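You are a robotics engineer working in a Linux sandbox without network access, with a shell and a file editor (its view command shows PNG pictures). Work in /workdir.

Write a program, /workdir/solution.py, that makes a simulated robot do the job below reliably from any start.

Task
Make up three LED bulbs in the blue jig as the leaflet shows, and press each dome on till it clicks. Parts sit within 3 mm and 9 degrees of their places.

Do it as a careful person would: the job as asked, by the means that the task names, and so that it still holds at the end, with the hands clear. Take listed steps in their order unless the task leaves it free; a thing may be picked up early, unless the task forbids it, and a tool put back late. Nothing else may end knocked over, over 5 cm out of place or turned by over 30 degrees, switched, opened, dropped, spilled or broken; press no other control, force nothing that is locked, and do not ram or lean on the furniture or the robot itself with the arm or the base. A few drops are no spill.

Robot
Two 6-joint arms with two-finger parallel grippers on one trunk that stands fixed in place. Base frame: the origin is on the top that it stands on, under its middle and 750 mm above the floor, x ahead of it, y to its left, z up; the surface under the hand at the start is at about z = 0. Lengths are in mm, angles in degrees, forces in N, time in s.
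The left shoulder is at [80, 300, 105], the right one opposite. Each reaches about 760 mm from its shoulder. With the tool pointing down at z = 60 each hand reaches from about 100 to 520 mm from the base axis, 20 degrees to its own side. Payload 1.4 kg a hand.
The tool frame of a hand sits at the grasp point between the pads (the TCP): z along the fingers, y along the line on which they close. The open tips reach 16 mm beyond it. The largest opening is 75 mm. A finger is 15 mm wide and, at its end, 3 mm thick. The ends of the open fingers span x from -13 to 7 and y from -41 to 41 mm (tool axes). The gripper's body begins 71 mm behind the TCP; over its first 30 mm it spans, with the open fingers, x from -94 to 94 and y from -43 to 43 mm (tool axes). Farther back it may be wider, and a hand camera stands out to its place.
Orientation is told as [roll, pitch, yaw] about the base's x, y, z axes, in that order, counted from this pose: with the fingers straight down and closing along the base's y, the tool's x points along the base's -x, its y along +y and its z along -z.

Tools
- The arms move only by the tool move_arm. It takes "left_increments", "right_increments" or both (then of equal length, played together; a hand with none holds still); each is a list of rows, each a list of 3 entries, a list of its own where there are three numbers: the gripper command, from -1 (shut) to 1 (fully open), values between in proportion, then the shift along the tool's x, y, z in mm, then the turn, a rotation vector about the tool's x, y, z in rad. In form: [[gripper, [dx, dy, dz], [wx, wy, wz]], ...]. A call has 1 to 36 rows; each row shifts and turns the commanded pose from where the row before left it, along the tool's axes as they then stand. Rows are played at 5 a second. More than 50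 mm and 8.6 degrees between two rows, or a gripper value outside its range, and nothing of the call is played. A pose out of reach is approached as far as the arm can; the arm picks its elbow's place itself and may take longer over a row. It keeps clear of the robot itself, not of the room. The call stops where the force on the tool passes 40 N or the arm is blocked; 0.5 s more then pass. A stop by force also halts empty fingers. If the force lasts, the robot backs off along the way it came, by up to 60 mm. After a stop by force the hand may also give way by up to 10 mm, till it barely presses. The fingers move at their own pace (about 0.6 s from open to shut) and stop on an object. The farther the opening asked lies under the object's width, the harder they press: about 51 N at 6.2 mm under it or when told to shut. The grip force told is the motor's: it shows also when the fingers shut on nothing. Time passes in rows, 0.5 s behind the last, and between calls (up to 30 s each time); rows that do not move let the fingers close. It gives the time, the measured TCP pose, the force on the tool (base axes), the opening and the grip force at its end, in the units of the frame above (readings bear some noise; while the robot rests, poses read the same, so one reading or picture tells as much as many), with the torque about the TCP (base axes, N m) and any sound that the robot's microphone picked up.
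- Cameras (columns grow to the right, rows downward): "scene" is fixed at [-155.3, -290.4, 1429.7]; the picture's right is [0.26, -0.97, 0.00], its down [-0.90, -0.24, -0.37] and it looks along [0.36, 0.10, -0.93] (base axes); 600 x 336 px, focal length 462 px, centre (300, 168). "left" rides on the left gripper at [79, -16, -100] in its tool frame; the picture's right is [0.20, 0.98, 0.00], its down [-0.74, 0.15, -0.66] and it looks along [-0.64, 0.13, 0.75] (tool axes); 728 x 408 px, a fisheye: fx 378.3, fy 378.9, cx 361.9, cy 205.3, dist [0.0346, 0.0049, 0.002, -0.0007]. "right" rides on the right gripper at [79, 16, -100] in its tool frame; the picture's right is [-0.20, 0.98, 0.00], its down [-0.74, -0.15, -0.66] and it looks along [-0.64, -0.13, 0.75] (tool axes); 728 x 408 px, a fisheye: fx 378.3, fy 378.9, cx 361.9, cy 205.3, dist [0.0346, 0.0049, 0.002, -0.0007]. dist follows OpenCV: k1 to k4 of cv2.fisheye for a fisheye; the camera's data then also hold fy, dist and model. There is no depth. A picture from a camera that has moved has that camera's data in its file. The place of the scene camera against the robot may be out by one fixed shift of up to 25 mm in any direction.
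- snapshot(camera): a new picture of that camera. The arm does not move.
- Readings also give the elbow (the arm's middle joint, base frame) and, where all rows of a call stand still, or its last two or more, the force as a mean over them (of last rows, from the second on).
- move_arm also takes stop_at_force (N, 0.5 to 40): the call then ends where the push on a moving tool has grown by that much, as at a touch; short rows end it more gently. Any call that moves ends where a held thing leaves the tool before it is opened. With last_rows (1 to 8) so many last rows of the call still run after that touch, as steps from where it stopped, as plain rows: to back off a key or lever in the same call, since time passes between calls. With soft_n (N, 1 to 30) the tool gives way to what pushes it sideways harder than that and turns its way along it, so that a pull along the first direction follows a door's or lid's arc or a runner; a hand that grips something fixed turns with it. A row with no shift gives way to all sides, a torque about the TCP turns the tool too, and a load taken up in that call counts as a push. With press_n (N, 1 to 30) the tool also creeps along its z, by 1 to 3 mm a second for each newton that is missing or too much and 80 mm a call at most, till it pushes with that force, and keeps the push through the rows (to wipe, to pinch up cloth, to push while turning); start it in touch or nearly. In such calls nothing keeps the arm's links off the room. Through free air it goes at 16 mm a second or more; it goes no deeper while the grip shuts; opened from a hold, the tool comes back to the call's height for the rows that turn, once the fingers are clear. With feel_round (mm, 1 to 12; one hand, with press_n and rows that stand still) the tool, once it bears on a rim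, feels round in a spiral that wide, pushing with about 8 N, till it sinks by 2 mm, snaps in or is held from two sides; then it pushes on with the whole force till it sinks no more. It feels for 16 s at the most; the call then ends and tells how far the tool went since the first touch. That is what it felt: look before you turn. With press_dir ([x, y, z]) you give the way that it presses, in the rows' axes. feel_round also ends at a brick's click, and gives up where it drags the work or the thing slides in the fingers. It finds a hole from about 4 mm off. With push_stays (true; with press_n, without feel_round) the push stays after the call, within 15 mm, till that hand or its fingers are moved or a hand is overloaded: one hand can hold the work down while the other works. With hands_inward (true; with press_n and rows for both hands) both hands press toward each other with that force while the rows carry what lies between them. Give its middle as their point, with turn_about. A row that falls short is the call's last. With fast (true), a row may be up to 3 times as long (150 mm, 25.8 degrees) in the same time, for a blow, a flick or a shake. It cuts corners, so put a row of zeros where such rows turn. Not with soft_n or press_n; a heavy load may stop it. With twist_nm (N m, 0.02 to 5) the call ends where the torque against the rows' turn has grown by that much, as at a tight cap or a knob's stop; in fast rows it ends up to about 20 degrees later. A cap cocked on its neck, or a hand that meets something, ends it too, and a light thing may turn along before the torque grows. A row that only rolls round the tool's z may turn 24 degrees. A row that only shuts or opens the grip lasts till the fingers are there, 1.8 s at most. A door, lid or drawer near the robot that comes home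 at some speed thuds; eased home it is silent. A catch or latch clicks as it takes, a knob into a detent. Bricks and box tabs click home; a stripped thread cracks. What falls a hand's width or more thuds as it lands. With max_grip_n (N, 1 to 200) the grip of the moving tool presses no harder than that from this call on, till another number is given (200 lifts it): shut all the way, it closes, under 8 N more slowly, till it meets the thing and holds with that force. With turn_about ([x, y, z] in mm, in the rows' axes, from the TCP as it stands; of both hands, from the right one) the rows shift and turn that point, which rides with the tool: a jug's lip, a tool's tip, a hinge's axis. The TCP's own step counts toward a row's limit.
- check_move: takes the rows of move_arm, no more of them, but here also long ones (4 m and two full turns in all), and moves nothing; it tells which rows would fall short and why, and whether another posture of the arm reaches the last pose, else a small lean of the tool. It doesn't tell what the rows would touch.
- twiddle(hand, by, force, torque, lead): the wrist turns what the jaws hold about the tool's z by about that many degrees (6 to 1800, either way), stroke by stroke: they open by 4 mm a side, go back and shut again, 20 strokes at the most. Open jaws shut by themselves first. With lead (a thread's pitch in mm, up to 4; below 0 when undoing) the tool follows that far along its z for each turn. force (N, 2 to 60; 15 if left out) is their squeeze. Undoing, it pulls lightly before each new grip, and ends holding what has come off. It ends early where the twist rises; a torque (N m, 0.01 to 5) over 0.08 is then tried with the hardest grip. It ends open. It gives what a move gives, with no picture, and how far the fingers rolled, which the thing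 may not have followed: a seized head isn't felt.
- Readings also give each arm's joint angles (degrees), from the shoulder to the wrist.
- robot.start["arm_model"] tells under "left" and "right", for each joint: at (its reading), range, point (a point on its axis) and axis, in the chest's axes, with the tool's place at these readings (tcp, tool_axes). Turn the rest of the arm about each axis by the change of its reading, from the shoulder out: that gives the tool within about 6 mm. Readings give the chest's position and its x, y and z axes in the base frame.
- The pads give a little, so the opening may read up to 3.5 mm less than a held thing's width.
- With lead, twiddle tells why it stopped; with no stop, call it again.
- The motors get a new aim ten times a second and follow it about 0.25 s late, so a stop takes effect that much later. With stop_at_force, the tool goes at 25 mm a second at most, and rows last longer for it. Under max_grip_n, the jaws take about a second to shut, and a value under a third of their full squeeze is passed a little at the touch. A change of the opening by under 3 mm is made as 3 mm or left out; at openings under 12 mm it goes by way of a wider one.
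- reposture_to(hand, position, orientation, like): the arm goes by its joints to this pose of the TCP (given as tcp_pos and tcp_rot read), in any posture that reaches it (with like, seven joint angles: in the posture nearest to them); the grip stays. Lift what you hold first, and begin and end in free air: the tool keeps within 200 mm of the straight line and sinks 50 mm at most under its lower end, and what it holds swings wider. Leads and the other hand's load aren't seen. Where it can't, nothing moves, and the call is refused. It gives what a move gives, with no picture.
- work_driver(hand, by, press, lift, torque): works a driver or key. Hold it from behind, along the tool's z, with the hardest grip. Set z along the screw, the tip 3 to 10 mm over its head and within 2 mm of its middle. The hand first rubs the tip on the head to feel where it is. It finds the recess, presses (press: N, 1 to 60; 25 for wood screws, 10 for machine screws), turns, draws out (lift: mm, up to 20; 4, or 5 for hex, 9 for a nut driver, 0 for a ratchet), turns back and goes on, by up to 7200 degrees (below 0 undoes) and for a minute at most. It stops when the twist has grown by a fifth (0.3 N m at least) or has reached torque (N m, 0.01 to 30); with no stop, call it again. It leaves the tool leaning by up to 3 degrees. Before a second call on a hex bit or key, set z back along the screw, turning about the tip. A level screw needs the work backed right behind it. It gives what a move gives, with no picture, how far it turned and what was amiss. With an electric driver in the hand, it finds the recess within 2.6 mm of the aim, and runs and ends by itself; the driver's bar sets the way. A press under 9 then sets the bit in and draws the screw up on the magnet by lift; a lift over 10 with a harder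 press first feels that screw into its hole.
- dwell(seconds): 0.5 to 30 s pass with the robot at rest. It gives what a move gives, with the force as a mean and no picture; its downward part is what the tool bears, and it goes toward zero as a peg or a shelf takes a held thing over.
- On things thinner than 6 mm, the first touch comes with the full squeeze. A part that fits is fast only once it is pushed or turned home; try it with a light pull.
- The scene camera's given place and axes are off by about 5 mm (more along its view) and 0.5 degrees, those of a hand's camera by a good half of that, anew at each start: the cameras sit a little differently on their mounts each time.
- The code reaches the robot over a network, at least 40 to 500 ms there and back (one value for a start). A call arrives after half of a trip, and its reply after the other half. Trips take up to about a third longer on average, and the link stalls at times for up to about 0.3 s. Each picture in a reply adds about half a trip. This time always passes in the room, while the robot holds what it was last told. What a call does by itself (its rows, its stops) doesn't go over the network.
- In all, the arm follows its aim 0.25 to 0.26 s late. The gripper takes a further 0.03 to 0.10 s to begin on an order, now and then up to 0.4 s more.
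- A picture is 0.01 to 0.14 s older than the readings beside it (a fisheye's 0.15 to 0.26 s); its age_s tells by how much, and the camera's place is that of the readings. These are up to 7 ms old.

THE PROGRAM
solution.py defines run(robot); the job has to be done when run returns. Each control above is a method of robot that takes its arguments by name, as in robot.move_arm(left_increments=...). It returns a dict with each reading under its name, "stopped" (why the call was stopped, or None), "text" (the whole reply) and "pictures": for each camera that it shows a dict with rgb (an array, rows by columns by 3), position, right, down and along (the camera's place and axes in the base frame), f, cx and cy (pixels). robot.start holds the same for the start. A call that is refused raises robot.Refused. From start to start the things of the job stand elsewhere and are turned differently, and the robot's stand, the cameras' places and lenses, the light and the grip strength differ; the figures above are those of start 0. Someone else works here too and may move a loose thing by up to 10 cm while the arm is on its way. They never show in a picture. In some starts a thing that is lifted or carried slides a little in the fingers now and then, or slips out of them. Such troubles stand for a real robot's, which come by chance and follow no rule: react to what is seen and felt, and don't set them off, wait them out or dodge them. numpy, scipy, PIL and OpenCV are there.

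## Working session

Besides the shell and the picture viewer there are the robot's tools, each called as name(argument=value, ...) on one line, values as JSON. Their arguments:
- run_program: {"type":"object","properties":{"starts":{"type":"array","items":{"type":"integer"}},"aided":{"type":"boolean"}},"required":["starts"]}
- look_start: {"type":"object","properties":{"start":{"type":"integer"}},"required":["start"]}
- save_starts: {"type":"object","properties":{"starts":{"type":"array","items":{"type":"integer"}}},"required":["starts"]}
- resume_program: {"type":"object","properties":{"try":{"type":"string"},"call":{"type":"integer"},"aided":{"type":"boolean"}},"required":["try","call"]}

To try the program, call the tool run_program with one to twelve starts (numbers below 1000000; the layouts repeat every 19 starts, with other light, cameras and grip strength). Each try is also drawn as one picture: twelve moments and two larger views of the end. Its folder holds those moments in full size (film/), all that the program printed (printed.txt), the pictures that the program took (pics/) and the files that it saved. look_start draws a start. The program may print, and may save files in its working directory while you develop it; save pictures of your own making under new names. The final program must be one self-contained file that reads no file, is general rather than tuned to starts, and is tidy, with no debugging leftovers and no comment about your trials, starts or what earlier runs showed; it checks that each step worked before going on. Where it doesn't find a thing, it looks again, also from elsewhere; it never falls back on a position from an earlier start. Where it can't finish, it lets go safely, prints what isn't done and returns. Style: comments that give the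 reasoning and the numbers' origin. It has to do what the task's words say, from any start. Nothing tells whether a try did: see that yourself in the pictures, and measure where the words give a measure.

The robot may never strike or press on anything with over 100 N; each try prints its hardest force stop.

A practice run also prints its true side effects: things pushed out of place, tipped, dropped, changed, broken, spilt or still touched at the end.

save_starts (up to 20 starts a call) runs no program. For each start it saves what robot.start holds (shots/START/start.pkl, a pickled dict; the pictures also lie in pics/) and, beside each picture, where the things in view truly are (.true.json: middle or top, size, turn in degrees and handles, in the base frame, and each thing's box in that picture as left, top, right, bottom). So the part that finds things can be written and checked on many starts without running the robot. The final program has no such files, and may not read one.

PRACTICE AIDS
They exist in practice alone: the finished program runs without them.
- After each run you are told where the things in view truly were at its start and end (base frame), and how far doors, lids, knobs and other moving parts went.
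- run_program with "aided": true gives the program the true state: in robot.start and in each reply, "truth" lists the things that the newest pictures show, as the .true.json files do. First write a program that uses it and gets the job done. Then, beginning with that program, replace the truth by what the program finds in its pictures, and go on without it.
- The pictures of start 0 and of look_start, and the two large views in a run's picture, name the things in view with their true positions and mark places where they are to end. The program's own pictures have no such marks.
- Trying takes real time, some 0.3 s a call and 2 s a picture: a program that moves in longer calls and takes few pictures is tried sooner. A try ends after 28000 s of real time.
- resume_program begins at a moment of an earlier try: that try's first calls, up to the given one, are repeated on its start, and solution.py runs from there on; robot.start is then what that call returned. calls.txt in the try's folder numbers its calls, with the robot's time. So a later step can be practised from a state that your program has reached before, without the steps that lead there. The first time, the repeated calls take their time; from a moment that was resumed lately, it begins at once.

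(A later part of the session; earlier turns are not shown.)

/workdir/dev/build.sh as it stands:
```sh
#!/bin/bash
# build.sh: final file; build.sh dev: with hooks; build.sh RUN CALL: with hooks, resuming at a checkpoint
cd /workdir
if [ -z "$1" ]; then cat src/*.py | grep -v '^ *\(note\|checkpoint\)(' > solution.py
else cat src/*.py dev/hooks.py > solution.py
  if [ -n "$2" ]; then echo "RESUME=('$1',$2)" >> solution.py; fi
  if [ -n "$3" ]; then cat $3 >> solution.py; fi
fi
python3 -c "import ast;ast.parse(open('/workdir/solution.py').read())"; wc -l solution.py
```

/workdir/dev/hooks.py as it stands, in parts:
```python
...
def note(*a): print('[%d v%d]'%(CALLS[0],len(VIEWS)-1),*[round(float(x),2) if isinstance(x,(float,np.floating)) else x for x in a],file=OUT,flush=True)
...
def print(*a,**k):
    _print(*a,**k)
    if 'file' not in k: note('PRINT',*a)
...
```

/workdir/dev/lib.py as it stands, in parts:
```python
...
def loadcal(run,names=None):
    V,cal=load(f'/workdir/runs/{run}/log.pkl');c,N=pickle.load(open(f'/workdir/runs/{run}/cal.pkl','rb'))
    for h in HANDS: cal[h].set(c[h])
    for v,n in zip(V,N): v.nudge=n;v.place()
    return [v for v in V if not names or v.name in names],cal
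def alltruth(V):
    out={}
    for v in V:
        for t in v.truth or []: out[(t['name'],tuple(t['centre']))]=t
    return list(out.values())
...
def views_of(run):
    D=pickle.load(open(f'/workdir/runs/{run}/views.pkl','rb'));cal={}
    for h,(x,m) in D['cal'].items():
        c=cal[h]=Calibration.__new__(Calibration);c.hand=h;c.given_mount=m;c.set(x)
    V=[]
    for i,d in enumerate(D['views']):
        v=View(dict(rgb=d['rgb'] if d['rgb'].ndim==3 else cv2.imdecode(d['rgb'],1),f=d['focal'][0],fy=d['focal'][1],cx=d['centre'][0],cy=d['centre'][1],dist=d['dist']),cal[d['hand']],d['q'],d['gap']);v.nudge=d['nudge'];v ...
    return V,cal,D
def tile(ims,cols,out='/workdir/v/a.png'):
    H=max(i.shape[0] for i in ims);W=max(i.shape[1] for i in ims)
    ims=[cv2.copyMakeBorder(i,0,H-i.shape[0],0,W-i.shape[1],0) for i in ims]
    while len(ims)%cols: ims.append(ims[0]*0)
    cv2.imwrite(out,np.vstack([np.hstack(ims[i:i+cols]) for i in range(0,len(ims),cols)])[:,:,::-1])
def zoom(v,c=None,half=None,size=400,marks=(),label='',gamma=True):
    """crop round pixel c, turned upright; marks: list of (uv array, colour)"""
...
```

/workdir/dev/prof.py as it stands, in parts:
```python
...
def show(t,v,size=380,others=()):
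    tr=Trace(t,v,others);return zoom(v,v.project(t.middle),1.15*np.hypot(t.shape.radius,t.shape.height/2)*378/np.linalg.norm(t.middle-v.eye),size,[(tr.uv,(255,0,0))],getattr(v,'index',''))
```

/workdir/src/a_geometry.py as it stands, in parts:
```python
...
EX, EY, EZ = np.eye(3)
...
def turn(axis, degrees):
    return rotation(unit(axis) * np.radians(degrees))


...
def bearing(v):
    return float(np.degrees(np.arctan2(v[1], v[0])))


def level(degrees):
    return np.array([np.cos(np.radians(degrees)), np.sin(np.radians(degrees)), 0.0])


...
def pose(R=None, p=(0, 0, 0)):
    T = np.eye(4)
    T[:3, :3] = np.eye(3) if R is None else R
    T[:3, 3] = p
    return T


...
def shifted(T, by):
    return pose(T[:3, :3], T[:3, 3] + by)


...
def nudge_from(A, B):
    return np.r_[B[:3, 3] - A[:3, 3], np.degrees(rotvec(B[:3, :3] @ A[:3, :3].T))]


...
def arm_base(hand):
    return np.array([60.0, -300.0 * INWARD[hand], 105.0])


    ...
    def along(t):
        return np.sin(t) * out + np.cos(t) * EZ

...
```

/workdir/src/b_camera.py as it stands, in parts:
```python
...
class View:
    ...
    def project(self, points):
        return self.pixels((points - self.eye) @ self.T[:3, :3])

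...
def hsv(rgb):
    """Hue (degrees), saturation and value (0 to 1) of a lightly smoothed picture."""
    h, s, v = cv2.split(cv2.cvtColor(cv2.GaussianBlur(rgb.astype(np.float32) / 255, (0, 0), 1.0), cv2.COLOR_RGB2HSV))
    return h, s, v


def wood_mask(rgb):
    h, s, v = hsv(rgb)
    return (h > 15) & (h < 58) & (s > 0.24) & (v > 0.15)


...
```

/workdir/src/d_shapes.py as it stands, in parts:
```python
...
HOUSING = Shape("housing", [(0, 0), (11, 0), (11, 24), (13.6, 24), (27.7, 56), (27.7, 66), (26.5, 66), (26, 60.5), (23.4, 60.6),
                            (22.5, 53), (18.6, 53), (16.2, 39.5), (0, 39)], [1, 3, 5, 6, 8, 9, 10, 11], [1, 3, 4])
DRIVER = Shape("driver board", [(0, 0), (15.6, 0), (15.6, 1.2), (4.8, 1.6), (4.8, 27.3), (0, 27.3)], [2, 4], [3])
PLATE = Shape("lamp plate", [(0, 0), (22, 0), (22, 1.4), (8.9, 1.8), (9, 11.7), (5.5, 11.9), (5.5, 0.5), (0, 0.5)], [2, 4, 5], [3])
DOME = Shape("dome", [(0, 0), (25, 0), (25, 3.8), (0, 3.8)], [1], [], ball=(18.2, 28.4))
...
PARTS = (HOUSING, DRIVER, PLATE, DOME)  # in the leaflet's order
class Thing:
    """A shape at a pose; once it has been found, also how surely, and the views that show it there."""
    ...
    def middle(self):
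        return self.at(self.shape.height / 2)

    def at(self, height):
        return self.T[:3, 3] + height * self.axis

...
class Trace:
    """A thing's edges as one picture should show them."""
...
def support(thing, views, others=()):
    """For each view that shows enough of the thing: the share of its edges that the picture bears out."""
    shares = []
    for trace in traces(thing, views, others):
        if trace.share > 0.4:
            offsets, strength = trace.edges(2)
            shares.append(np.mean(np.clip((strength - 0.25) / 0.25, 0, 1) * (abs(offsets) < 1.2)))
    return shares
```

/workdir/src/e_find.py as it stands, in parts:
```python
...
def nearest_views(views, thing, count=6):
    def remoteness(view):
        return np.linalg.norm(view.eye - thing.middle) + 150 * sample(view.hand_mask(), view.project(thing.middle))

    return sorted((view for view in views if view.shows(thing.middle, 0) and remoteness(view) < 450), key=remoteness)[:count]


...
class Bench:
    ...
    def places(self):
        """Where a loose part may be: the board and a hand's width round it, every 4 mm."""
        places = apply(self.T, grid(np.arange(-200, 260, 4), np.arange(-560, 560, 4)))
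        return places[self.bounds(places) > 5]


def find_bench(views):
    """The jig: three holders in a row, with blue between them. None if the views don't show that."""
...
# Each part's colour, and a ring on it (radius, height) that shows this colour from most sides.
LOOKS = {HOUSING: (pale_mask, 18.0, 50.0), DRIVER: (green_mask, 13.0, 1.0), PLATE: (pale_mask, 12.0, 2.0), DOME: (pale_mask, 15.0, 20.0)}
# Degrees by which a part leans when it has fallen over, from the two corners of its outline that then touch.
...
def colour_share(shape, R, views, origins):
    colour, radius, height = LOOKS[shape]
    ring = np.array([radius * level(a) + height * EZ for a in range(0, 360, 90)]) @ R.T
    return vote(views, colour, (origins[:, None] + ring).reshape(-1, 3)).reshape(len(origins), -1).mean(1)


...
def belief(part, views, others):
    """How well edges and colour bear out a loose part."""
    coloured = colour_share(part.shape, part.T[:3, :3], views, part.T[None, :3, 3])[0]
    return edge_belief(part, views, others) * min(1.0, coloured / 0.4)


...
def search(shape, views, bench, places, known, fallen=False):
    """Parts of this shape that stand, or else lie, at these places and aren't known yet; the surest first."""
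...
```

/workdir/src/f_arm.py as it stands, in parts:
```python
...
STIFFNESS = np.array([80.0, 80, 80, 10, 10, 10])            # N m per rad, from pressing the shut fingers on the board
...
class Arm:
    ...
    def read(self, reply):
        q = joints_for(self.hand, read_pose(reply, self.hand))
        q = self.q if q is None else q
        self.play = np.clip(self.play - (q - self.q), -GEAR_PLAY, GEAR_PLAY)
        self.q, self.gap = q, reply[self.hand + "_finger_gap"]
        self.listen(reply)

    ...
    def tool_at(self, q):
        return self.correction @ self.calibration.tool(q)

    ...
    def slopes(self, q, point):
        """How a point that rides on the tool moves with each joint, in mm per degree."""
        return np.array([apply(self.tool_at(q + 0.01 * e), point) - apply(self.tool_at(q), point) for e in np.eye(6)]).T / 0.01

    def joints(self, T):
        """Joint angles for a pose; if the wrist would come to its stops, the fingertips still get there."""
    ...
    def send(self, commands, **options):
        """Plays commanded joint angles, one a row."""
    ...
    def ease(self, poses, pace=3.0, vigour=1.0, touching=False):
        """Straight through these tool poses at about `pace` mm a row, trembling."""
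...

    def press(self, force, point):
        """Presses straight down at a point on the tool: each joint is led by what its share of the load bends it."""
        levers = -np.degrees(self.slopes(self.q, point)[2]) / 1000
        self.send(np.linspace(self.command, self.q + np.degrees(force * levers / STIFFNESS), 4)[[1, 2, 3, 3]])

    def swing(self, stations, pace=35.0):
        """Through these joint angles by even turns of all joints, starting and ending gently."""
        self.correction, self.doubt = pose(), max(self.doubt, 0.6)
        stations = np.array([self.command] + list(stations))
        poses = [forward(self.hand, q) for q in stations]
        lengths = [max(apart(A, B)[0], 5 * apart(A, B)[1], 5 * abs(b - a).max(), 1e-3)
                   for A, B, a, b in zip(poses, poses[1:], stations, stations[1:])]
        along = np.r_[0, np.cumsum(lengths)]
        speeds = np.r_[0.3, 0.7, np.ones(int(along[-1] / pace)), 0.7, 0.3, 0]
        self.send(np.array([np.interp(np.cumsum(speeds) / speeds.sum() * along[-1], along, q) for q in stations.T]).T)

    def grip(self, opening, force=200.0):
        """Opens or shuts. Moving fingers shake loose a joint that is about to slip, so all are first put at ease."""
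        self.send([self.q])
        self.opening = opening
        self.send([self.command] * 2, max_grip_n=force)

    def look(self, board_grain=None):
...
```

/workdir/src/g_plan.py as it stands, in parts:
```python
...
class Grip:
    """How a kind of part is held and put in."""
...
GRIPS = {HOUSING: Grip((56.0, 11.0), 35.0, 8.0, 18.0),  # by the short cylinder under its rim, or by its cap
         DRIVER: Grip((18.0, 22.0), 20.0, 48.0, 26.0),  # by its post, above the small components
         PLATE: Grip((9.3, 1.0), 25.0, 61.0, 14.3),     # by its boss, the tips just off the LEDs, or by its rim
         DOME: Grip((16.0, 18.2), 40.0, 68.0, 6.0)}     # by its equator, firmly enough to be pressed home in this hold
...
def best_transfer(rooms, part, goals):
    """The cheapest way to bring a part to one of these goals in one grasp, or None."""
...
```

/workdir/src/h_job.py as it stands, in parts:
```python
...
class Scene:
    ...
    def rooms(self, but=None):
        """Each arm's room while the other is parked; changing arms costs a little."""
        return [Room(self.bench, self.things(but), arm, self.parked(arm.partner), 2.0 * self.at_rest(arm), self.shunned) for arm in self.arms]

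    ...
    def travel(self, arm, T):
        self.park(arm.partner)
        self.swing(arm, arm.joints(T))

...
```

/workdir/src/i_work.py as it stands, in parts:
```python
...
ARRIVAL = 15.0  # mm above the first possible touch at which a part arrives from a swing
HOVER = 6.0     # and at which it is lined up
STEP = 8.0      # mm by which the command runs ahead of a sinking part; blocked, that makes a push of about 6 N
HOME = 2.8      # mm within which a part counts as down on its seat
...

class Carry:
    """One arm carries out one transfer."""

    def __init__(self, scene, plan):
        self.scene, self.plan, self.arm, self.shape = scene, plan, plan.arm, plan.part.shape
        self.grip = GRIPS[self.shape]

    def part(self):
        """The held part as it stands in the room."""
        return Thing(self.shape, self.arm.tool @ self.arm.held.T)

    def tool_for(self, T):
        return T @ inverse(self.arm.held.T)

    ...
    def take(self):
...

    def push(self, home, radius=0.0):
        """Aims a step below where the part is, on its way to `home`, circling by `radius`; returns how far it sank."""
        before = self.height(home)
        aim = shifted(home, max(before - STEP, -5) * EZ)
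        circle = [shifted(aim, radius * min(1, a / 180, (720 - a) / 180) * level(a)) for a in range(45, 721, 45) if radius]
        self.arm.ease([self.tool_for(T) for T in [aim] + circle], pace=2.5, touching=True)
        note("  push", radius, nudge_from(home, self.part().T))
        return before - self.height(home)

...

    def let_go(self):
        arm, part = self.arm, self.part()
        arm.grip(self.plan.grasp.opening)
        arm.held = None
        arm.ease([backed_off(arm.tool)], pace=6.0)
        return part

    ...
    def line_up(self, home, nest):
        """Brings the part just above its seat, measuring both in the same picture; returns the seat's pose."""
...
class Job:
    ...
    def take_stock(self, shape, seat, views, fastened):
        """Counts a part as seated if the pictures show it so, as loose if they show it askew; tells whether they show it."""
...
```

```bash
cd /workdir; python3 - <<'E'
import re
p='src/b_camera.py';s=open(p).read()
s=s.replace("""    h, s, v = hsv(rgb)
    return (h > 100) & (h < 175) & (s > 0.3) & (v > 0.08)""","""    h, s, v = hsv(rgb)
    return (h > 80) & (h < 170) & (s > 0.13) & (v > 0.08)  # seen from straight above, the glare pales it to 0.15""")
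open(p,'w').write(s)
p='src/e_find.py';s=open(p).read()
s=s.replace("for a in range(0, 360, 90)]) @ R.T","for a in range(0, 360, 72)]) @ R.T")
s=s.replace("DRIVER: (green_mask, 13.0, 1.0)","DRIVER: (green_mask, 13.5, 1.4)")
s=s.replace("min(1.0, coloured / 0.4)","min(1.0, coloured / 0.35)")
open(p,'w').write(s)
E
cat > dev/t18.py <<'E'
"""survey search on all saved surveys"""
exec(open('/workdir/dev/lib.py').read())
KEY={'housing':HOUSING,'driver':DRIVER,'plate':PLATE,'dome':DOME}
def get(run):
    if run.startswith('006'): return loadcal(run,['survey'])[0]
    V,cal,D=views_of(run)
    for v,d in zip(V,D['views']): v.truth=d['truth']
    return V[:25]
for run in sys.argv[1:]:
    V=get(run);t0=time.time();bench=find_bench(V);known=bench.stands+bench.holders;found=[]
    for fallen,shape in product((False,True),PARTS):
        f=search(shape,V,bench,bench.places(),known+found,fallen);have=sum(p.shape is shape for p in found)
        for k,p in enumerate(f): p.extra=k+have>=3
        found+=f
    T=[(next(s for k,s in KEY.items() if k in t['name']),np.array(t['centre']),t.get('tilt')) for t in alltruth(V) if any(k in t['name'] for k in KEY) and 'centre' in t]
    out=[]
    for p in found:
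        d=min([np.linalg.norm(c-p.middle) for s,c,_ in T if s is p.shape]);out.append('%s%s t%d %.2f%s'%(p.shape.name[:2],'+' if p.extra else '',p.tilt,p.sure,' FALSE%s'%p.middle.round() if d>30 else ''))
    miss=[(s.name,c,t) for s,c,t in T if min([np.linalg.norm(c-p.middle) for p in found if p.shape is s]+[99])>30]
    print(run,'%.0fs'%(time.time()-t0),' | '.join(out),'\n   MISSED',miss,flush=True)
E
(python3 dev/t18.py 028_start1 028_start19 006_start1 006_start2 006_start5 > /tmp/a1.txt 2>&1 &) ; python3 dev/t18.py 006_start6 006_start8 006_start13 006_start16 006_start17; sleep 15; cat /tmp/a1.txt
```

```text
006_start6 83s ho t1 0.81 | ho t0 0.78 | ho t1 0.77 | dr t0 0.88 | dr t0 0.85 | dr t0 0.85 | la t0 0.86 | la t0 0.85 | la t0 0.80 | la+ t42 0.54 FALSE[ 522. -158.   10.] | do t23 0.85 | do t0 0.78 | do t2 0.75 | ho+ t77 0.88 FALSE[ 170. -434.   17.] | ho+ t71 0.82 FALSE[490. 221.  29.] | ho+ t76 0.56 FALSE[ 170. -571.   15.] 
   MISSED []
006_start8 88s ho t0 0.73 | ho t1 0.65 | ho t0 0.56 | dr t1 0.89 | dr t1 0.78 | dr t29 0.67 | la t0 0.85 | la t0 0.85 | la t0 0.82 | la+ t42 0.71 FALSE[ 531. -308.    7.] | do t2 0.85 | do t1 0.84 | do t17 0.82 | ho+ t75 0.69 FALSE[ 173. -494.   12.] | ho+ t76 0.64 FALSE[ 171. -427.   25.] | ho+ t74 0.62 FALSE[ 172. -570.   14.] | ho+ t73 0.61 FALSE[143. 292.  15.] | la+ t137 0.60 FALSE[ 525. -281.   15.] | la+ t138 0.59 FALSE[ 524. -366.   15.] | la+ t141 0.52 FALSE[519. -72.  22.] 
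   MISSED []
006_start13 98s ho t1 0.87 | ho t1 0.85 | ho t0 0.78 | dr t0 0.89 | dr t0 0.87 | la t1 0.82 | la t1 0.80 | la t1 0.78 | do t1 0.80 | do t1 0.80 | do t3 0.78 | ho+ t77 0.87 FALSE[ 164. -437.   17.] | ho+ t77 0.69 FALSE[ 164. -522.   12.] | ho+ t76 0.64 FALSE[ 164. -569.   15.] | dr t116 0.85 
   MISSED []
006_start16 86s ho t0 0.92 | ho t0 0.82 | dr t1 0.88 | dr t0 0.83 | dr t0 0.77 | la t0 0.88 | la t0 0.87 | la t0 0.86 | do t0 0.82 | do t2 0.80 | do t0 0.80 | ho t72 0.97 | ho+ t78 0.67 FALSE[ 158. -532.   15.] | do+ t101 0.53 FALSE[122. 223.  27.] 
   MISSED []
006_start17 99s ho t0 0.80 | ho t0 0.67 | ho t0 0.64 | dr t0 0.86 | dr t0 0.84 | dr t2 0.78 | la t0 0.85 | la t0 0.85 | la t0 0.84 | la+ t45 0.66 FALSE[470. -28.   4.] | la+ t46 0.66 FALSE[468. -61.   5.] | la+ t47 0.61 FALSE[ 465. -113.    7.] | do t1 0.81 | do t0 0.79 | do t5 0.72 | la+ t137 0.50 FALSE[456.  97.  23.] | la+ t137 0.50 FALSE[462.  14.  14.] 
   MISSED []
028_start1 85s ho t1 0.91 | ho t0 0.56 | dr t0 0.85 | dr t0 0.85 | dr t1 0.78 | la t1 0.83 | la t1 0.82 | la t0 0.82 | do t1 0.79 | do t1 0.76 | do t2 0.76 | ho t73 0.90 
   MISSED [('housing', array([196., 196.,  32.]), 74)]
028_start19 83s ho t1 0.91 | ho t1 0.85 | ho t0 0.77 | dr t0 0.86 | dr t1 0.82 | dr t0 0.80 | la t1 0.79 | la t1 0.78 FALSE[ 275. -484.   26.] | la t1 0.77 FALSE[ 271. -558.   26.] | do t2 0.82 FALSE[ 402. -557.   36.] | do t2 0.78 FALSE[ 328. -640.   37.] | do t2 0.74 
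   MISSED [('lamp plate', array([ 304., -475.,   26.]), 0), ('lamp plate', array([ 304., -550.,   26.]), 0), ('dome', array([ 436., -542.,   35.]), 0), ('dome', array([ 366., -629.,   35.]), 0)]
006_start1 95s ho t1 0.92 | ho t0 0.71 | dr t0 0.87 | dr t0 0.79 | dr t0 0.79 | la t0 0.84 | la t0 0.84 | la t0 0.84 | do t2 0.83 | do t1 0.78 | do t0 0.77 | ho t74 0.96 
   MISSED []
006_start2 104s ho t0 0.83 | ho t0 0.67 | ho t1 0.62 | dr t0 0.90 | dr t0 0.86 | la t0 0.88 | la t0 0.84 | la t0 0.83 | do t0 0.86 | do t0 0.83 | do t1 0.82 | ho+ t79 0.81 FALSE[ 155. -439.   16.] | ho+ t78 0.53 FALSE[ 154. -490.    9.] | dr t115 0.84 
   MISSED []
006_start5 97s ho t0 0.75 | ho t1 0.67 | dr t0 0.85 | dr t0 0.79 | dr t0 0.78 | la t0 0.86 | la t0 0.84 | la t0 0.80 | do t22 0.86 | do t0 0.81 | do t0 0.75 | ho t73 0.84 | ho+ t77 0.75 FALSE[ 169. -444.   16.] | ho+ t76 0.65 FALSE[ 170. -488.   16.] 
   MISSED []
```

```bash
cd /workdir; cat > /tmp/t1.py <<'E'
exec(open('/workdir/dev/lib.py').read())
ims=[]
for run,shape,fallen,p in (('006_start6',HOUSING,True,[170,-434]),('006_start6',HOUSING,True,[490,221]),('006_start8',PLATE,False,[531,-308]),('006_start17',PLATE,False,[470,-28])):
    V=loadcal(run,['survey'])[0];bench=find_bench(V);known=bench.stands+bench.holders;P=bench.places();P=P[np.linalg.norm(P[:,:2]-p,axis=1)<50]
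    f=search(shape,V,bench,P,known,fallen)
    if not f: continue
    t=f[0];near=nearest_views(V,t);print(run,t.sure,t.middle,t.tilt,np.array(support(t,near,known)),[round(np.linalg.norm(v.eye-t.middle)) for v in near])
    for v in (near*4)[:4]: ims.append(zoom(v,v.project(t.middle),70*378/np.linalg.norm(t.middle-v.eye),240,[(Trace(t,v,known).uv,(255,0,0))],run[4:]))
tile(ims,4)
E
python3 /tmp/t1.py
```

```text
006_start6 0.8767282458526848 [ 169.61 -434.46   17.16] 77.89031858797883 [0.74 0.71] [236, 292]
006_start8 0.7091468522182081 [ 531.09 -308.49    6.97] 42.956175172021574 [0.84 0.75 0.74 0.72 0.65 0.66] [315, 355, 366, 379, 411, 424]
006_start17 0.6611321620433255 [469.7  -28.28   4.17] 45.85525061630862 [0.77 0.76 0.79 0.85 0.47 0.43] [309, 312, 344, 355, 409, 419]
```

View /workdir/v/a.png

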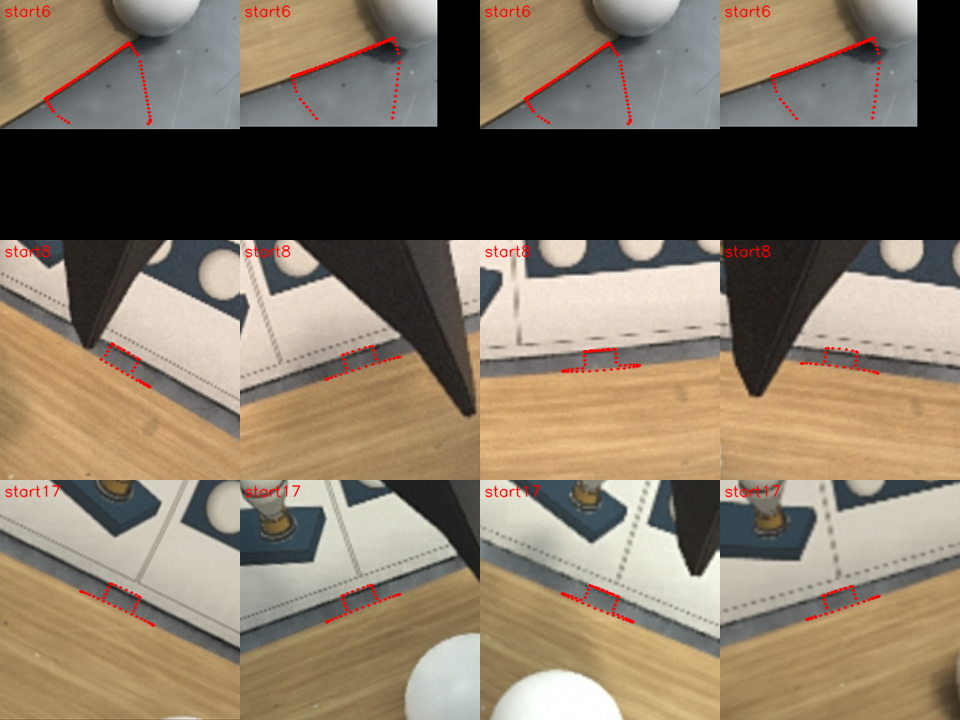

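```bash
cd /workdir; python3 - <<'E'
p='src/d_shapes.py';s=open(p).read()
s=s.replace("""            shares.append(np.mean(np.clip((strength - 0.25) / 0.25, 0, 1) * (abs(offsets) < 1.2)))
""","""            borne = np.clip((strength - 0.25) / 0.25, 0, 1) * (abs(offsets) < 1.2)
            # Rings seen edge-on would fit any straight line, so edges of every direction have to show.
            weights = (trace.across @ np.array([level(a)[:2] for a in range(0, 180, 20)]).T) ** 4 + 1e-6
            shares.append(min(borne.mean(), 0.25 + np.min(borne @ weights / weights.sum(0))))
""")
open(p,'w').write(s)
p='src/f_arm.py';s=open(p).read()
old=s[s.index("    def press(self"):s.index("    def swing(self")]
s=s.replace(old,'''    def bend(self, force, point):
        """Degrees by which each joint must be led for a point on the tool to press straight down, without skidding."""
        levers = -np.degrees(self.slopes(self.q, point)[2]) / 1000
        return np.degrees(force * levers / STIFFNESS)

    def press(self, force, point):
        self.send(np.linspace(self.command, self.q + self.bend(force, point), 4)[[1, 2, 3, 3]])

''')
open(p,'w').write(s)
p='src/i_work.py';s=open(p).read()
old=s[s.index("    def push(self"):s.index("    def let_go(self")]
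s=s.replace(old,'''    def step_down(self, home):
        self.arm.ease([self.tool_for(shifted(home, max(self.height(home) - STEP, -5) * EZ))], pace=2.5, touching=True)

    def rub(self, poses, home):
        """Moves the part through these poses, raised to where it rests now, with a light weight on it."""
        arm, bend = self.arm, self.arm.bend(LIGHT, self.arm.held.at(0))
        tools = [self.tool_for(shifted(T, self.height(home) * EZ)) for T in poses]
        arm.ease([arm.tool_at(arm.joints(T) + bend) for T in tools], pace=2.0, touching=True)

    def lower(self, home):
        """Lowers the part step by step and feels about where it meets something; tells whether it got home."""
        outward = bearing(home[:3, 3] - arm_base(self.arm.hand))
        sweeps, twists, blocked = list(SWEEPS), list(TWISTS), False
        while True:
            before = self.height(home)
            if not blocked:
                self.step_down(home)
            elif self.shape is HOUSING and 7 < before < 13.5 and twists:  # the pins rest on the holder 11 mm above home
                home = home @ pose(turn(EZ, twists.pop(0)))
                self.rub([home], home)
            elif sweeps:
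                way = SWEEP * level(outward + sweeps.pop(0))
                self.rub([shifted(home, way), shifted(home, -way), home], home)
            else:
                return False
            height = self.height(home)
            note("  push", blocked, len(sweeps), len(twists), nudge_from(home, self.part().T))
            if height < HOME and before < STEP - 2:
                return True
            blocked = before - height < (2.5 if blocked else 0.6 * STEP)

''')
old=s[s.index("STEP = 8.0"):s.index("class Carry")]
s=s.replace(old,'''STEP = 8.0      # mm by which the command runs ahead of a sinking part; blocked, that makes a push of about 4 N
HOME = 2.8      # mm within which a part counts as down on its seat
LIGHT = 2.5     # N on a part that feels for its way in
SWEEP = 8.0     # mm to either side; the arm gives 5 to 7 mm per newton sideways, so friction eats up half of that
SWEEPS = (180, 120, 240, 90)  # degrees from outward; a blocked part has skidded outward, so the first sweep goes inward
TWISTS = (6, 6, 6, -12, -12, -6, -6)  # steps in degrees by which a housing feels for the slots, which forgive about 4


''')
s=s.replace("Grip((9.3, 1.0), 25.0","Grip((9.3, 1.0), 35.0")
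open(p,'w').write(s)
p='src/g_plan.py';s=open(p).read()
s=s.replace("Grip((9.3, 1.0), 25.0","Grip((9.3, 1.0), 35.0").replace("Grip((18.0, 22.0), 20.0","Grip((18.0, 22.0), 28.0")
open(p,'w').write(s)
E
cat > dev/e9.py <<'E'
def _work(self):
    sc=self.scene
    for shape,offs in ((PLATE,[(0,0),(1,0),(-1,0),(0,1.2),(0,-1.2),(2,0),(-2,0),(1,2),(-1,-2),(0,0)]),(PLATE,[(0,0),(1,0),(-1,0),(0,1.2),(0,-1.2),(0,0)]),(PLATE,[(0,0),(1,0),(-1,0),(0,1.2),(0,-1.2),(0,0)]),(DOME,[(0,0),(2,0),(-2,0),(0,2),(0,-2),(3,2),(-3,-2),(0,0)])):
        seats=self.seats(shape);part=[p for p in sc.loose if p.shape is shape][0]
        plan=best_transfer(sc.rooms(),part,seats[:1]);note('PLAN',shape.name,plan.grasp.lean,plan.part_at[:3,3])
        c=Carry(sc,plan);c.take();arm=c.arm;home=plan.part_at;bulb=plan.goal.met
        nest,above=Thing(bulb[:2][-1].shape,bulb[:2][-1].T),(c.grip.entry+ARRIVAL)*EZ
        sc.travel(arm,c.tool_for(shifted(home,above)));out=bearing(home[:3,3]-arm_base(arm.hand));note('out',out)
        for k,(r,t) in enumerate(offs):
            if k: arm.ease([c.tool_for(shifted(home,above))],touching=True)
            home=c.line_up(home,nest)
            note('TRY',r,t,c.lower(shifted(home,r*level(out)+t*level(out+90))))
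        c.let_go();self.take_stock(shape,plan.goal,[sc.look(arm)],True)
Job.work=_work
E
dev/build.sh 028_start19 193 dev/e9.py; (python3 dev/t18.py 006_start6 006_start8 006_start13 006_start17 028_start1 006_start2 > /tmp/a1.txt 2>&1 &)
```

```text
1871 solution.py
```

resume_program(try="028_start19", call=193, aided=true)

```text
start 19: the program crashed; ended at 581 s after 35 calls; force stops 0; side effects: none; picture: runs/029_start19/film.png
truly, at the start (base frame, mm): bulb housing middle [219.0, 10.0, 45.0], turned -36.0 degrees; green driver board middle [485.0, 31.0, 26.0], turned -47.0 degrees; yellow-dotted lamp plate middle [304.0, -400.0, 26.0], turned -90.0 degrees; bulb housing middle [484.0, 147.0, 45.0], turned 123.0 degrees; green driver board middle [244.0, -104.0, 26.0], turned -107.0 degrees; yellow-dotted lamp plate middle [304.0, -475.0, 26.0], turned -90.0 degrees; bulb housing middle [405.0, 246.0, 45.0], turned 159.0 degrees; green driver board middle [229.0, 237.0, 26.0], turned 66.0 degrees; yellow-dotted lamp plate middle [304.0, -550.0, 26.0], turned -90.0 degrees; opal dome middle [430.0, -220.0, 35.0], turned -148.0 degrees; opal dome middle [436.0, -542.0, 35.0], turned 166.0 degrees; opal dome middle [366.0, -629.0, 35.0], turned 64.0 degrees; bulb job board middle [359.0, -190.0, 19.0], turned -90.0 degrees; blue bulb jig middle [314.0, -190.0, 35.0], turned -90.0 degrees; bulb leaflet middle [626.0, -209.0, 133.0], turned -90.0 degrees
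truly, at the end (base frame, mm): bulb housing middle [314.0, -285.0, 73.0], turned -93.0 degrees; green driver board middle [313.0, -284.0, 94.0], turned -79.0 degrees; yellow-dotted lamp plate middle [314.0, -95.0, 102.0], turned -23.0 degrees; bulb housing middle [314.0, -190.0, 73.0], turned 91.0 degrees; green driver board middle [314.0, -190.0, 94.0], turned -95.0 degrees; yellow-dotted lamp plate middle [304.0, -475.0, 26.0], turned -90.0 degrees; bulb housing middle [314.0, -95.0, 73.0], turned 93.0 degrees; green driver board middle [314.0, -95.0, 94.0], turned 82.0 degrees; yellow-dotted lamp plate middle [304.0, -550.0, 26.0], turned -90.0 degrees; opal dome middle [430.0, -220.0, 35.0], turned -148.0 degrees; opal dome middle [436.0, -542.0, 35.0], turned 166.0 degrees; opal dome middle [366.0, -629.0, 35.0], turned 64.0 degrees; blue bulb jig middle [314.0, -190.0, 35.0], turned -90.0 degrees; bulb job board middle [359.0, -190.0, 19.0], turned -90.0 degrees; bulb leaflet middle [626.0, -209.0, 133.0], turned -90.0 degrees
Traceback (most recent call last):
  File "solution.py", line 1853, in run
    try: job.work()
         ~~~~~~~~^^
  File "solution.py", line 1867, in _work
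    if k: arm.ease([c.tool_for(shifted(home,above))],touching=True)
          ~~~~~~~~^^^^^^^^^^^^^^^^^^^^^^^^^^^^^^^^^^^^^^^^^^^^^^^^^
  File "solution.py", line 1045, in ease
    self.send(np.array(path + path[-1:] * 6) + np.outer(sizes * (-1) ** np.arange(len(sizes)), TREMOR))
    ~~~~~~~~~^^^^^^^^^^^^^^^^^^^^^^^^^^^^^^^^^^^^^^^^^^^^^^^^^^^^^^^^^^^^^^^^^^^^^^^^^^^^^^^^^^^^^^^^^^
  File "solution.py", line 1034, in send
    raise Mishap(trouble)
<run_path>.Mishap: stopped in row 18 (right hand): the held thing left the tool; the commanded pose is now the measured one
```

```bash
cd /workdir; grep -v '    reach' runs/029_start19/log.txt | cut -c1-170 | head -60; cat /tmp/a1.txt
```

```text
[193 v47] PLAN lamp plate 10 [ 302.46 -104.14   93.  ]
[195 v48] take lamp plate right 10 [ 278.11 -408.55   25.8 ] 1.7 [-0.15 -0.12  0.06  0.76  0.99 -0.01] 0.73
[199 v48] gap 16.0 18.0 [-0.41  0.54 -0.39  0.13  0.31  0.21]
[201 v48] out 38.93
[202 v49] held [ 1.71 -0.    3.2   0.    0.69  0.  ] [0.23 0.37 0.62 0.36 0.72 0.72 0.73 0.72 0.72 0.72]
[202 v49]   nest [0.67 0.03] [0.7]
[204 v49]   push False 4 7 [ 0.58  0.96 12.58 -0.05 -0.1   0.02]
[205 v49]   push False 4 7 [ 3.03  1.86  6.37  0.53 -0.66 -0.18]
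[206 v49]   push False 4 7 [ 3.65  2.86  5.24  0.98 -1.35 -0.03]
[207 v49]   push True 3 7 [ 3.37  2.8   5.57  0.54 -0.64  0.11]
[208 v49]   push True 2 7 [ 2.98  2.55  5.88  0.3  -0.17 -0.15]
[209 v49]   push True 1 7 [ 3.35  2.2   5.29 -0.03 -0.95  0.01]
[210 v49]   push True 0 7 [ 2.84  2.57  5.21  0.47 -0.58  0.12]
[210 v49] TRY 0 0 False
[212 v50] held [-0.15 -0.01 -0.14  0.21 -1.34 -0.03] [0.84 0.76 0.76 0.76 0.76 0.76 0.68 0.16 0.26 0.11]
[212 v50]   nest [-0.56 -0.23] [0.67]
[214 v50]   push False 4 7 [ 0.53  0.45 13.94  0.01 -0.26 -0.2 ]
[215 v50]   push False 4 7 [ 1.09  1.52  7.25  0.08 -0.19 -0.08]
[216 v50]   push False 4 7 [ 2.71  3.45  5.42  0.95 -1.15 -0.01]
[217 v50]   push True 3 7 [ 2.91  3.1   5.63  0.3  -0.39  0.01]
[218 v50]   push True 2 7 [ 2.71  3.34  5.67  0.57 -0.4  -0.25]
[219 v50]   push True 1 7 [ 2.82  3.11  5.66  0.51 -0.46 -0.07]
[220 v50]   push True 0 7 [ 2.48  3.32  5.81  0.51 -0.32 -0.05]
[220 v50] TRY 1 0 False
[222 v51] held [ 0.02  0.01 -0.2   0.05 -0.57 -0.01] [0.83 0.75 0.75 0.75 0.75 0.73 0.46 0.18 0.23 0.17]
[222 v51]   nest [-0.01 -0.02] [0.68]
[224 v51]   push False 4 7 [ 0.02  0.71 12.71 -0.23  0.25  0.21]
[225 v51]   push False 4 7 [ 2.47  1.91  6.32  0.29 -0.52  0.18]
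[226 v51]   push False 4 7 [ 1.2   0.45  0.03 -0.02 -0.11 -0.11]
[227 v51]   push False 4 7 [ 0.43  0.74 -0.33  0.27 -0.39 -0.01]
[227 v51] TRY -1 0 True
[228 v51] KEY stopped in row 18 (right hand) the held thing left the tool; the commanded pose is now the measured one
[228 v51] STOPPED stopped in row 18 (right hand): the held thing left the tool; the commanded pose is now the measured one
[228 v51] CRASH Traceback (most recent call last):
  File "solution.py", line 1853, in run
    try: job.work()
         ~~~~~~~~^^
  File "solution.py", line 1867, in _work
    if k: arm.ease([c.tool_for(shifted(home,above))],touching=True)
          ~~~~~~~~^^^^^^^^^^^^^^^^^^^^^^^^^^^^^^^^^^^^^^^^^^^^^^^^^
  File "solution.py", line 1045, in ease
    self.send(np.array(path + path[-1:] * 6) + np.outer(sizes * (-1) ** np.arange(len(sizes)), TREMOR))
    ~~~~~~~~~^^^^^^^^^^^^^^^^^^^^^^^^^^^^^^^^^^^^^^^^^^^^^^^^^^^^^^^^^^^^^^^^^^^^^^^^^^^^^^^^^^^^^^^^^^
  File "solution.py", line 1034, in send
    raise Mishap(trouble)
<run_path>.Mishap: stopped in row 18 (right hand): the held thing left the tool; the commanded pose is now the measured one

006_start6 83s ho t1 0.81 | ho t0 0.78 | ho t1 0.77 | dr t0 0.88 | dr t0 0.85 | dr t0 0.85 | la t0 0.86 | la t0 0.85 | la t0 0.80 | do t23 0.85 | do t0 0.78 | do t2 0.75 | ho+ t71 0.79 FALSE[490. 221.  29.] 
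   MISSED []
006_start8 88s ho t0 0.73 | ho t1 0.65 | ho t0 0.56 | dr t1 0.89 | dr t1 0.78 | dr t29 0.67 | la t0 0.85 | la t0 0.85 | la t0 0.82 | do t2 0.85 | do t1 0.84 | do t17 0.82 
   MISSED []
006_start13 84s ho t1 0.87 | ho t1 0.85 | ho t0 0.78 | dr t0 0.89 | dr t0 0.87 | la t1 0.82 | la t1 0.80 | la t1 0.78 | do t1 0.80 | do t1 0.79 | do t3 0.78 | dr t116 0.85 
   MISSED []
006_start17 78s ho t0 0.80 | ho t0 0.67 | ho t0 0.64 | dr t0 0.86 | dr t0 0.84 | dr t2 0.78 | la t0 0.85 | la t0 0.85 | la t0 0.84 | do t1 0.81 | do t0 0.76 | do t5 0.72 
   MISSED []
028_start1 80s ho t1 0.91 | ho t0 0.56 | dr t0 0.85 | dr t0 0.85 | dr t1 0.78 | la t1 0.83 | la t1 0.82 | la t0 0.82 | do t1 0.79 | do t1 0.76 | do t2 0.76 | ho t73 0.90 
   MISSED [('housing', array([196., 196.,  32.]), 74)]
006_start2 83s ho t0 0.83 | ho t0 0.67 | ho t1 0.62 | dr t0 0.90 | dr t0 0.86 | la t0 0.88 | la t0 0.84 | la t0 0.83 | do t0 0.86 | do t0 0.83 | do t1 0.82 | dr t115 0.82 
   MISSED []
```

```bash
cd /workdir; python3 - <<'E'
p='src/f_arm.py';s=open(p).read()
old=s[s.index("    def bend(self"):s.index("    def swing(self")]
s=s.replace(old,'''    def press(self, force, point):
        """Presses straight down at a point on the tool: each joint is led by what its share of the load bends it."""
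        levers = -np.degrees(self.slopes(self.q, point)[2]) / 1000
        self.send(np.linspace(self.command, self.q + np.degrees(force * levers / STIFFNESS), 4)[[1, 2, 3, 3]])

''')
open(p,'w').write(s)
p='src/i_work.py';s=open(p).read()
old=s[s.index("    def step_down(self"):s.index("    def let_go(self")]
s=s.replace(old,'''    def lower(self, home):
        """Lowers the part step by step and feels about where it meets something; tells whether it got home."""
        arm, twists, hops = self.arm, list(TWISTS), 5
        # A blocked hand skids outward. That helps a part in only if it touches on the inner side.
        home = shifted(home, -HOP * level(bearing(home[:3, 3] - arm_base(arm.hand))))
        while True:
            before = self.height(home)
            arm.ease([self.tool_for(shifted(home, max(before - STEP, -5) * EZ))], pace=2.5, touching=True)
            height = self.height(home)
            note("  push", hops, len(twists), nudge_from(home, self.part().T))
            if height < HOME and before < STEP - 2:
                return True
            if before - height > 3:
                continue
            if self.shape is HOUSING and 7 < height < 13.5 and twists:  # the pins rest on the holder 11 mm above home
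                home = home @ pose(turn(EZ, twists.pop(0)))
            elif hops:
                # A housing rocks toward the side on which it is loaded, and rubbing only drags it along.
                # So the part is lifted off and put down again a little away from that side.
                home, hops = shifted(home, HOP * level(bearing(home[:3, 3] - self.part().T[:3, 3]))), hops - 1
                arm.ease([self.tool_for(shifted(home, (height + 6) * EZ))], touching=True)
            else:
                return False

''')
old=s[s.index("LIGHT = 2.5"):s.index("TWISTS = ")]
s=s.replace(old,'''HOP = 1.0       # mm between one try and the next; the narrowest fits have about that much play
''')
open(p,'w').write(s)
E
cat > dev/e9.py <<'E'
def _work(self):
    sc=self.scene
    O=[(0,0),(1.5,0),(-1,0),(0,1.5),(0,-1.5),(3,0),(-2,0),(0,0)]
    for shape,offs,k0 in ((PLATE,O,2),(PLATE,O,1),(PLATE,O[:5]+O[:1],0),(DOME,[(0,0),(3,0),(-2,0),(0,2.5),(0,-2.5),(3,2),(-2,-2),(0,0)],0)):
      try:
        seats=self.seats(shape);part=[p for p in sc.loose if p.shape is shape][k0]
        plan=best_transfer(sc.rooms(),part,seats[:1]);note('PLAN',shape.name,plan.grasp.lean,plan.part_at[:3,3])
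        c=Carry(sc,plan);c.take();arm=c.arm;home=plan.part_at;bulb=plan.goal.met
        nest,above=Thing(bulb[:2][-1].shape,bulb[:2][-1].T),(c.grip.entry+ARRIVAL)*EZ
        sc.travel(arm,c.tool_for(shifted(home,above)));out=bearing(home[:3,3]-arm_base(arm.hand));note('out',out)
        for k,(r,t) in enumerate(offs):
            if k:
                arm.ease([c.tool_for(shifted(home,2*EZ))],touching=True)
                arm.ease([c.tool_for(shifted(home,above))],touching=True)
            home=c.line_up(home,nest)
            note('TRY',r,t,c.lower(shifted(home,r*level(out)+t*level(out+90))))
      except Mishap as m: note('MISHAP',m)
      c.let_go();self.take_stock(shape,plan.goal,[sc.look(arm)],True)
      if len(bulb)<4 and shape is PLATE: bulb.append(Thing(shape,plan.goal.T))
Job.work=_work
E
dev/build.sh 028_start19 193 dev/e9.py
```

```text
1865 solution.py
```

resume_program(try="028_start19", call=193, aided=true)

```text
start 19: the program ran to its end; ended at 1483 s after 387 calls; force stops 0; side effects: none; picture: runs/030_start19/film.png
truly, at the start (base frame, mm): bulb housing middle [219.0, 10.0, 45.0], turned -36.0 degrees; green driver board middle [485.0, 31.0, 26.0], turned -47.0 degrees; yellow-dotted lamp plate middle [304.0, -400.0, 26.0], turned -90.0 degrees; bulb housing middle [484.0, 147.0, 45.0], turned 123.0 degrees; green driver board middle [244.0, -104.0, 26.0], turned -107.0 degrees; yellow-dotted lamp plate middle [304.0, -475.0, 26.0], turned -90.0 degrees; bulb housing middle [405.0, 246.0, 45.0], turned 159.0 degrees; green driver board middle [229.0, 237.0, 26.0], turned 66.0 degrees; yellow-dotted lamp plate middle [304.0, -550.0, 26.0], turned -90.0 degrees; opal dome middle [430.0, -220.0, 35.0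], turned -148.0 degrees; opal dome middle [436.0, -542.0, 35.0], turned 166.0 degrees; opal dome middle [366.0, -629.0, 35.0], turned 64.0 degrees; bulb job board middle [359.0, -190.0, 19.0], turned -90.0 degrees; blue bulb jig middle [314.0, -190.0, 35.0], turned -90.0 degrees; bulb leaflet middle [626.0, -209.0, 133.0], turned -90.0 degrees
truly, at the end (base frame, mm): bulb housing middle [314.0, -285.0, 73.0], turned -91.0 degrees; yellow-dotted lamp plate middle [315.0, -284.0, 99.0], turned -67.0 degrees; bulb housing middle [314.0, -190.0, 73.0], turned 94.0 degrees; green driver board middle [314.0, -190.0, 94.0], turned -98.0 degrees; yellow-dotted lamp plate middle [314.0, -190.0, 99.0], turned -35.0 degrees; bulb housing middle [314.0, -95.0, 73.0], turned 87.0 degrees; opal dome middle [430.0, -220.0, 35.0], turned -148.0 degrees; opal dome middle [314.0, -95.0, 124.0], turned -108.0 degrees; opal dome middle [366.0, -629.0, 35.0], turned 64.0 degrees; blue bulb jig middle [314.0, -190.0, 35.0], turned -90.0 degrees; bulb job board middle [359.0, -190.0, 19.0], turned -90.0 degrees; bulb leaflet middle [626.0, -209.0, 133.0], turned -90.0 degrees
```

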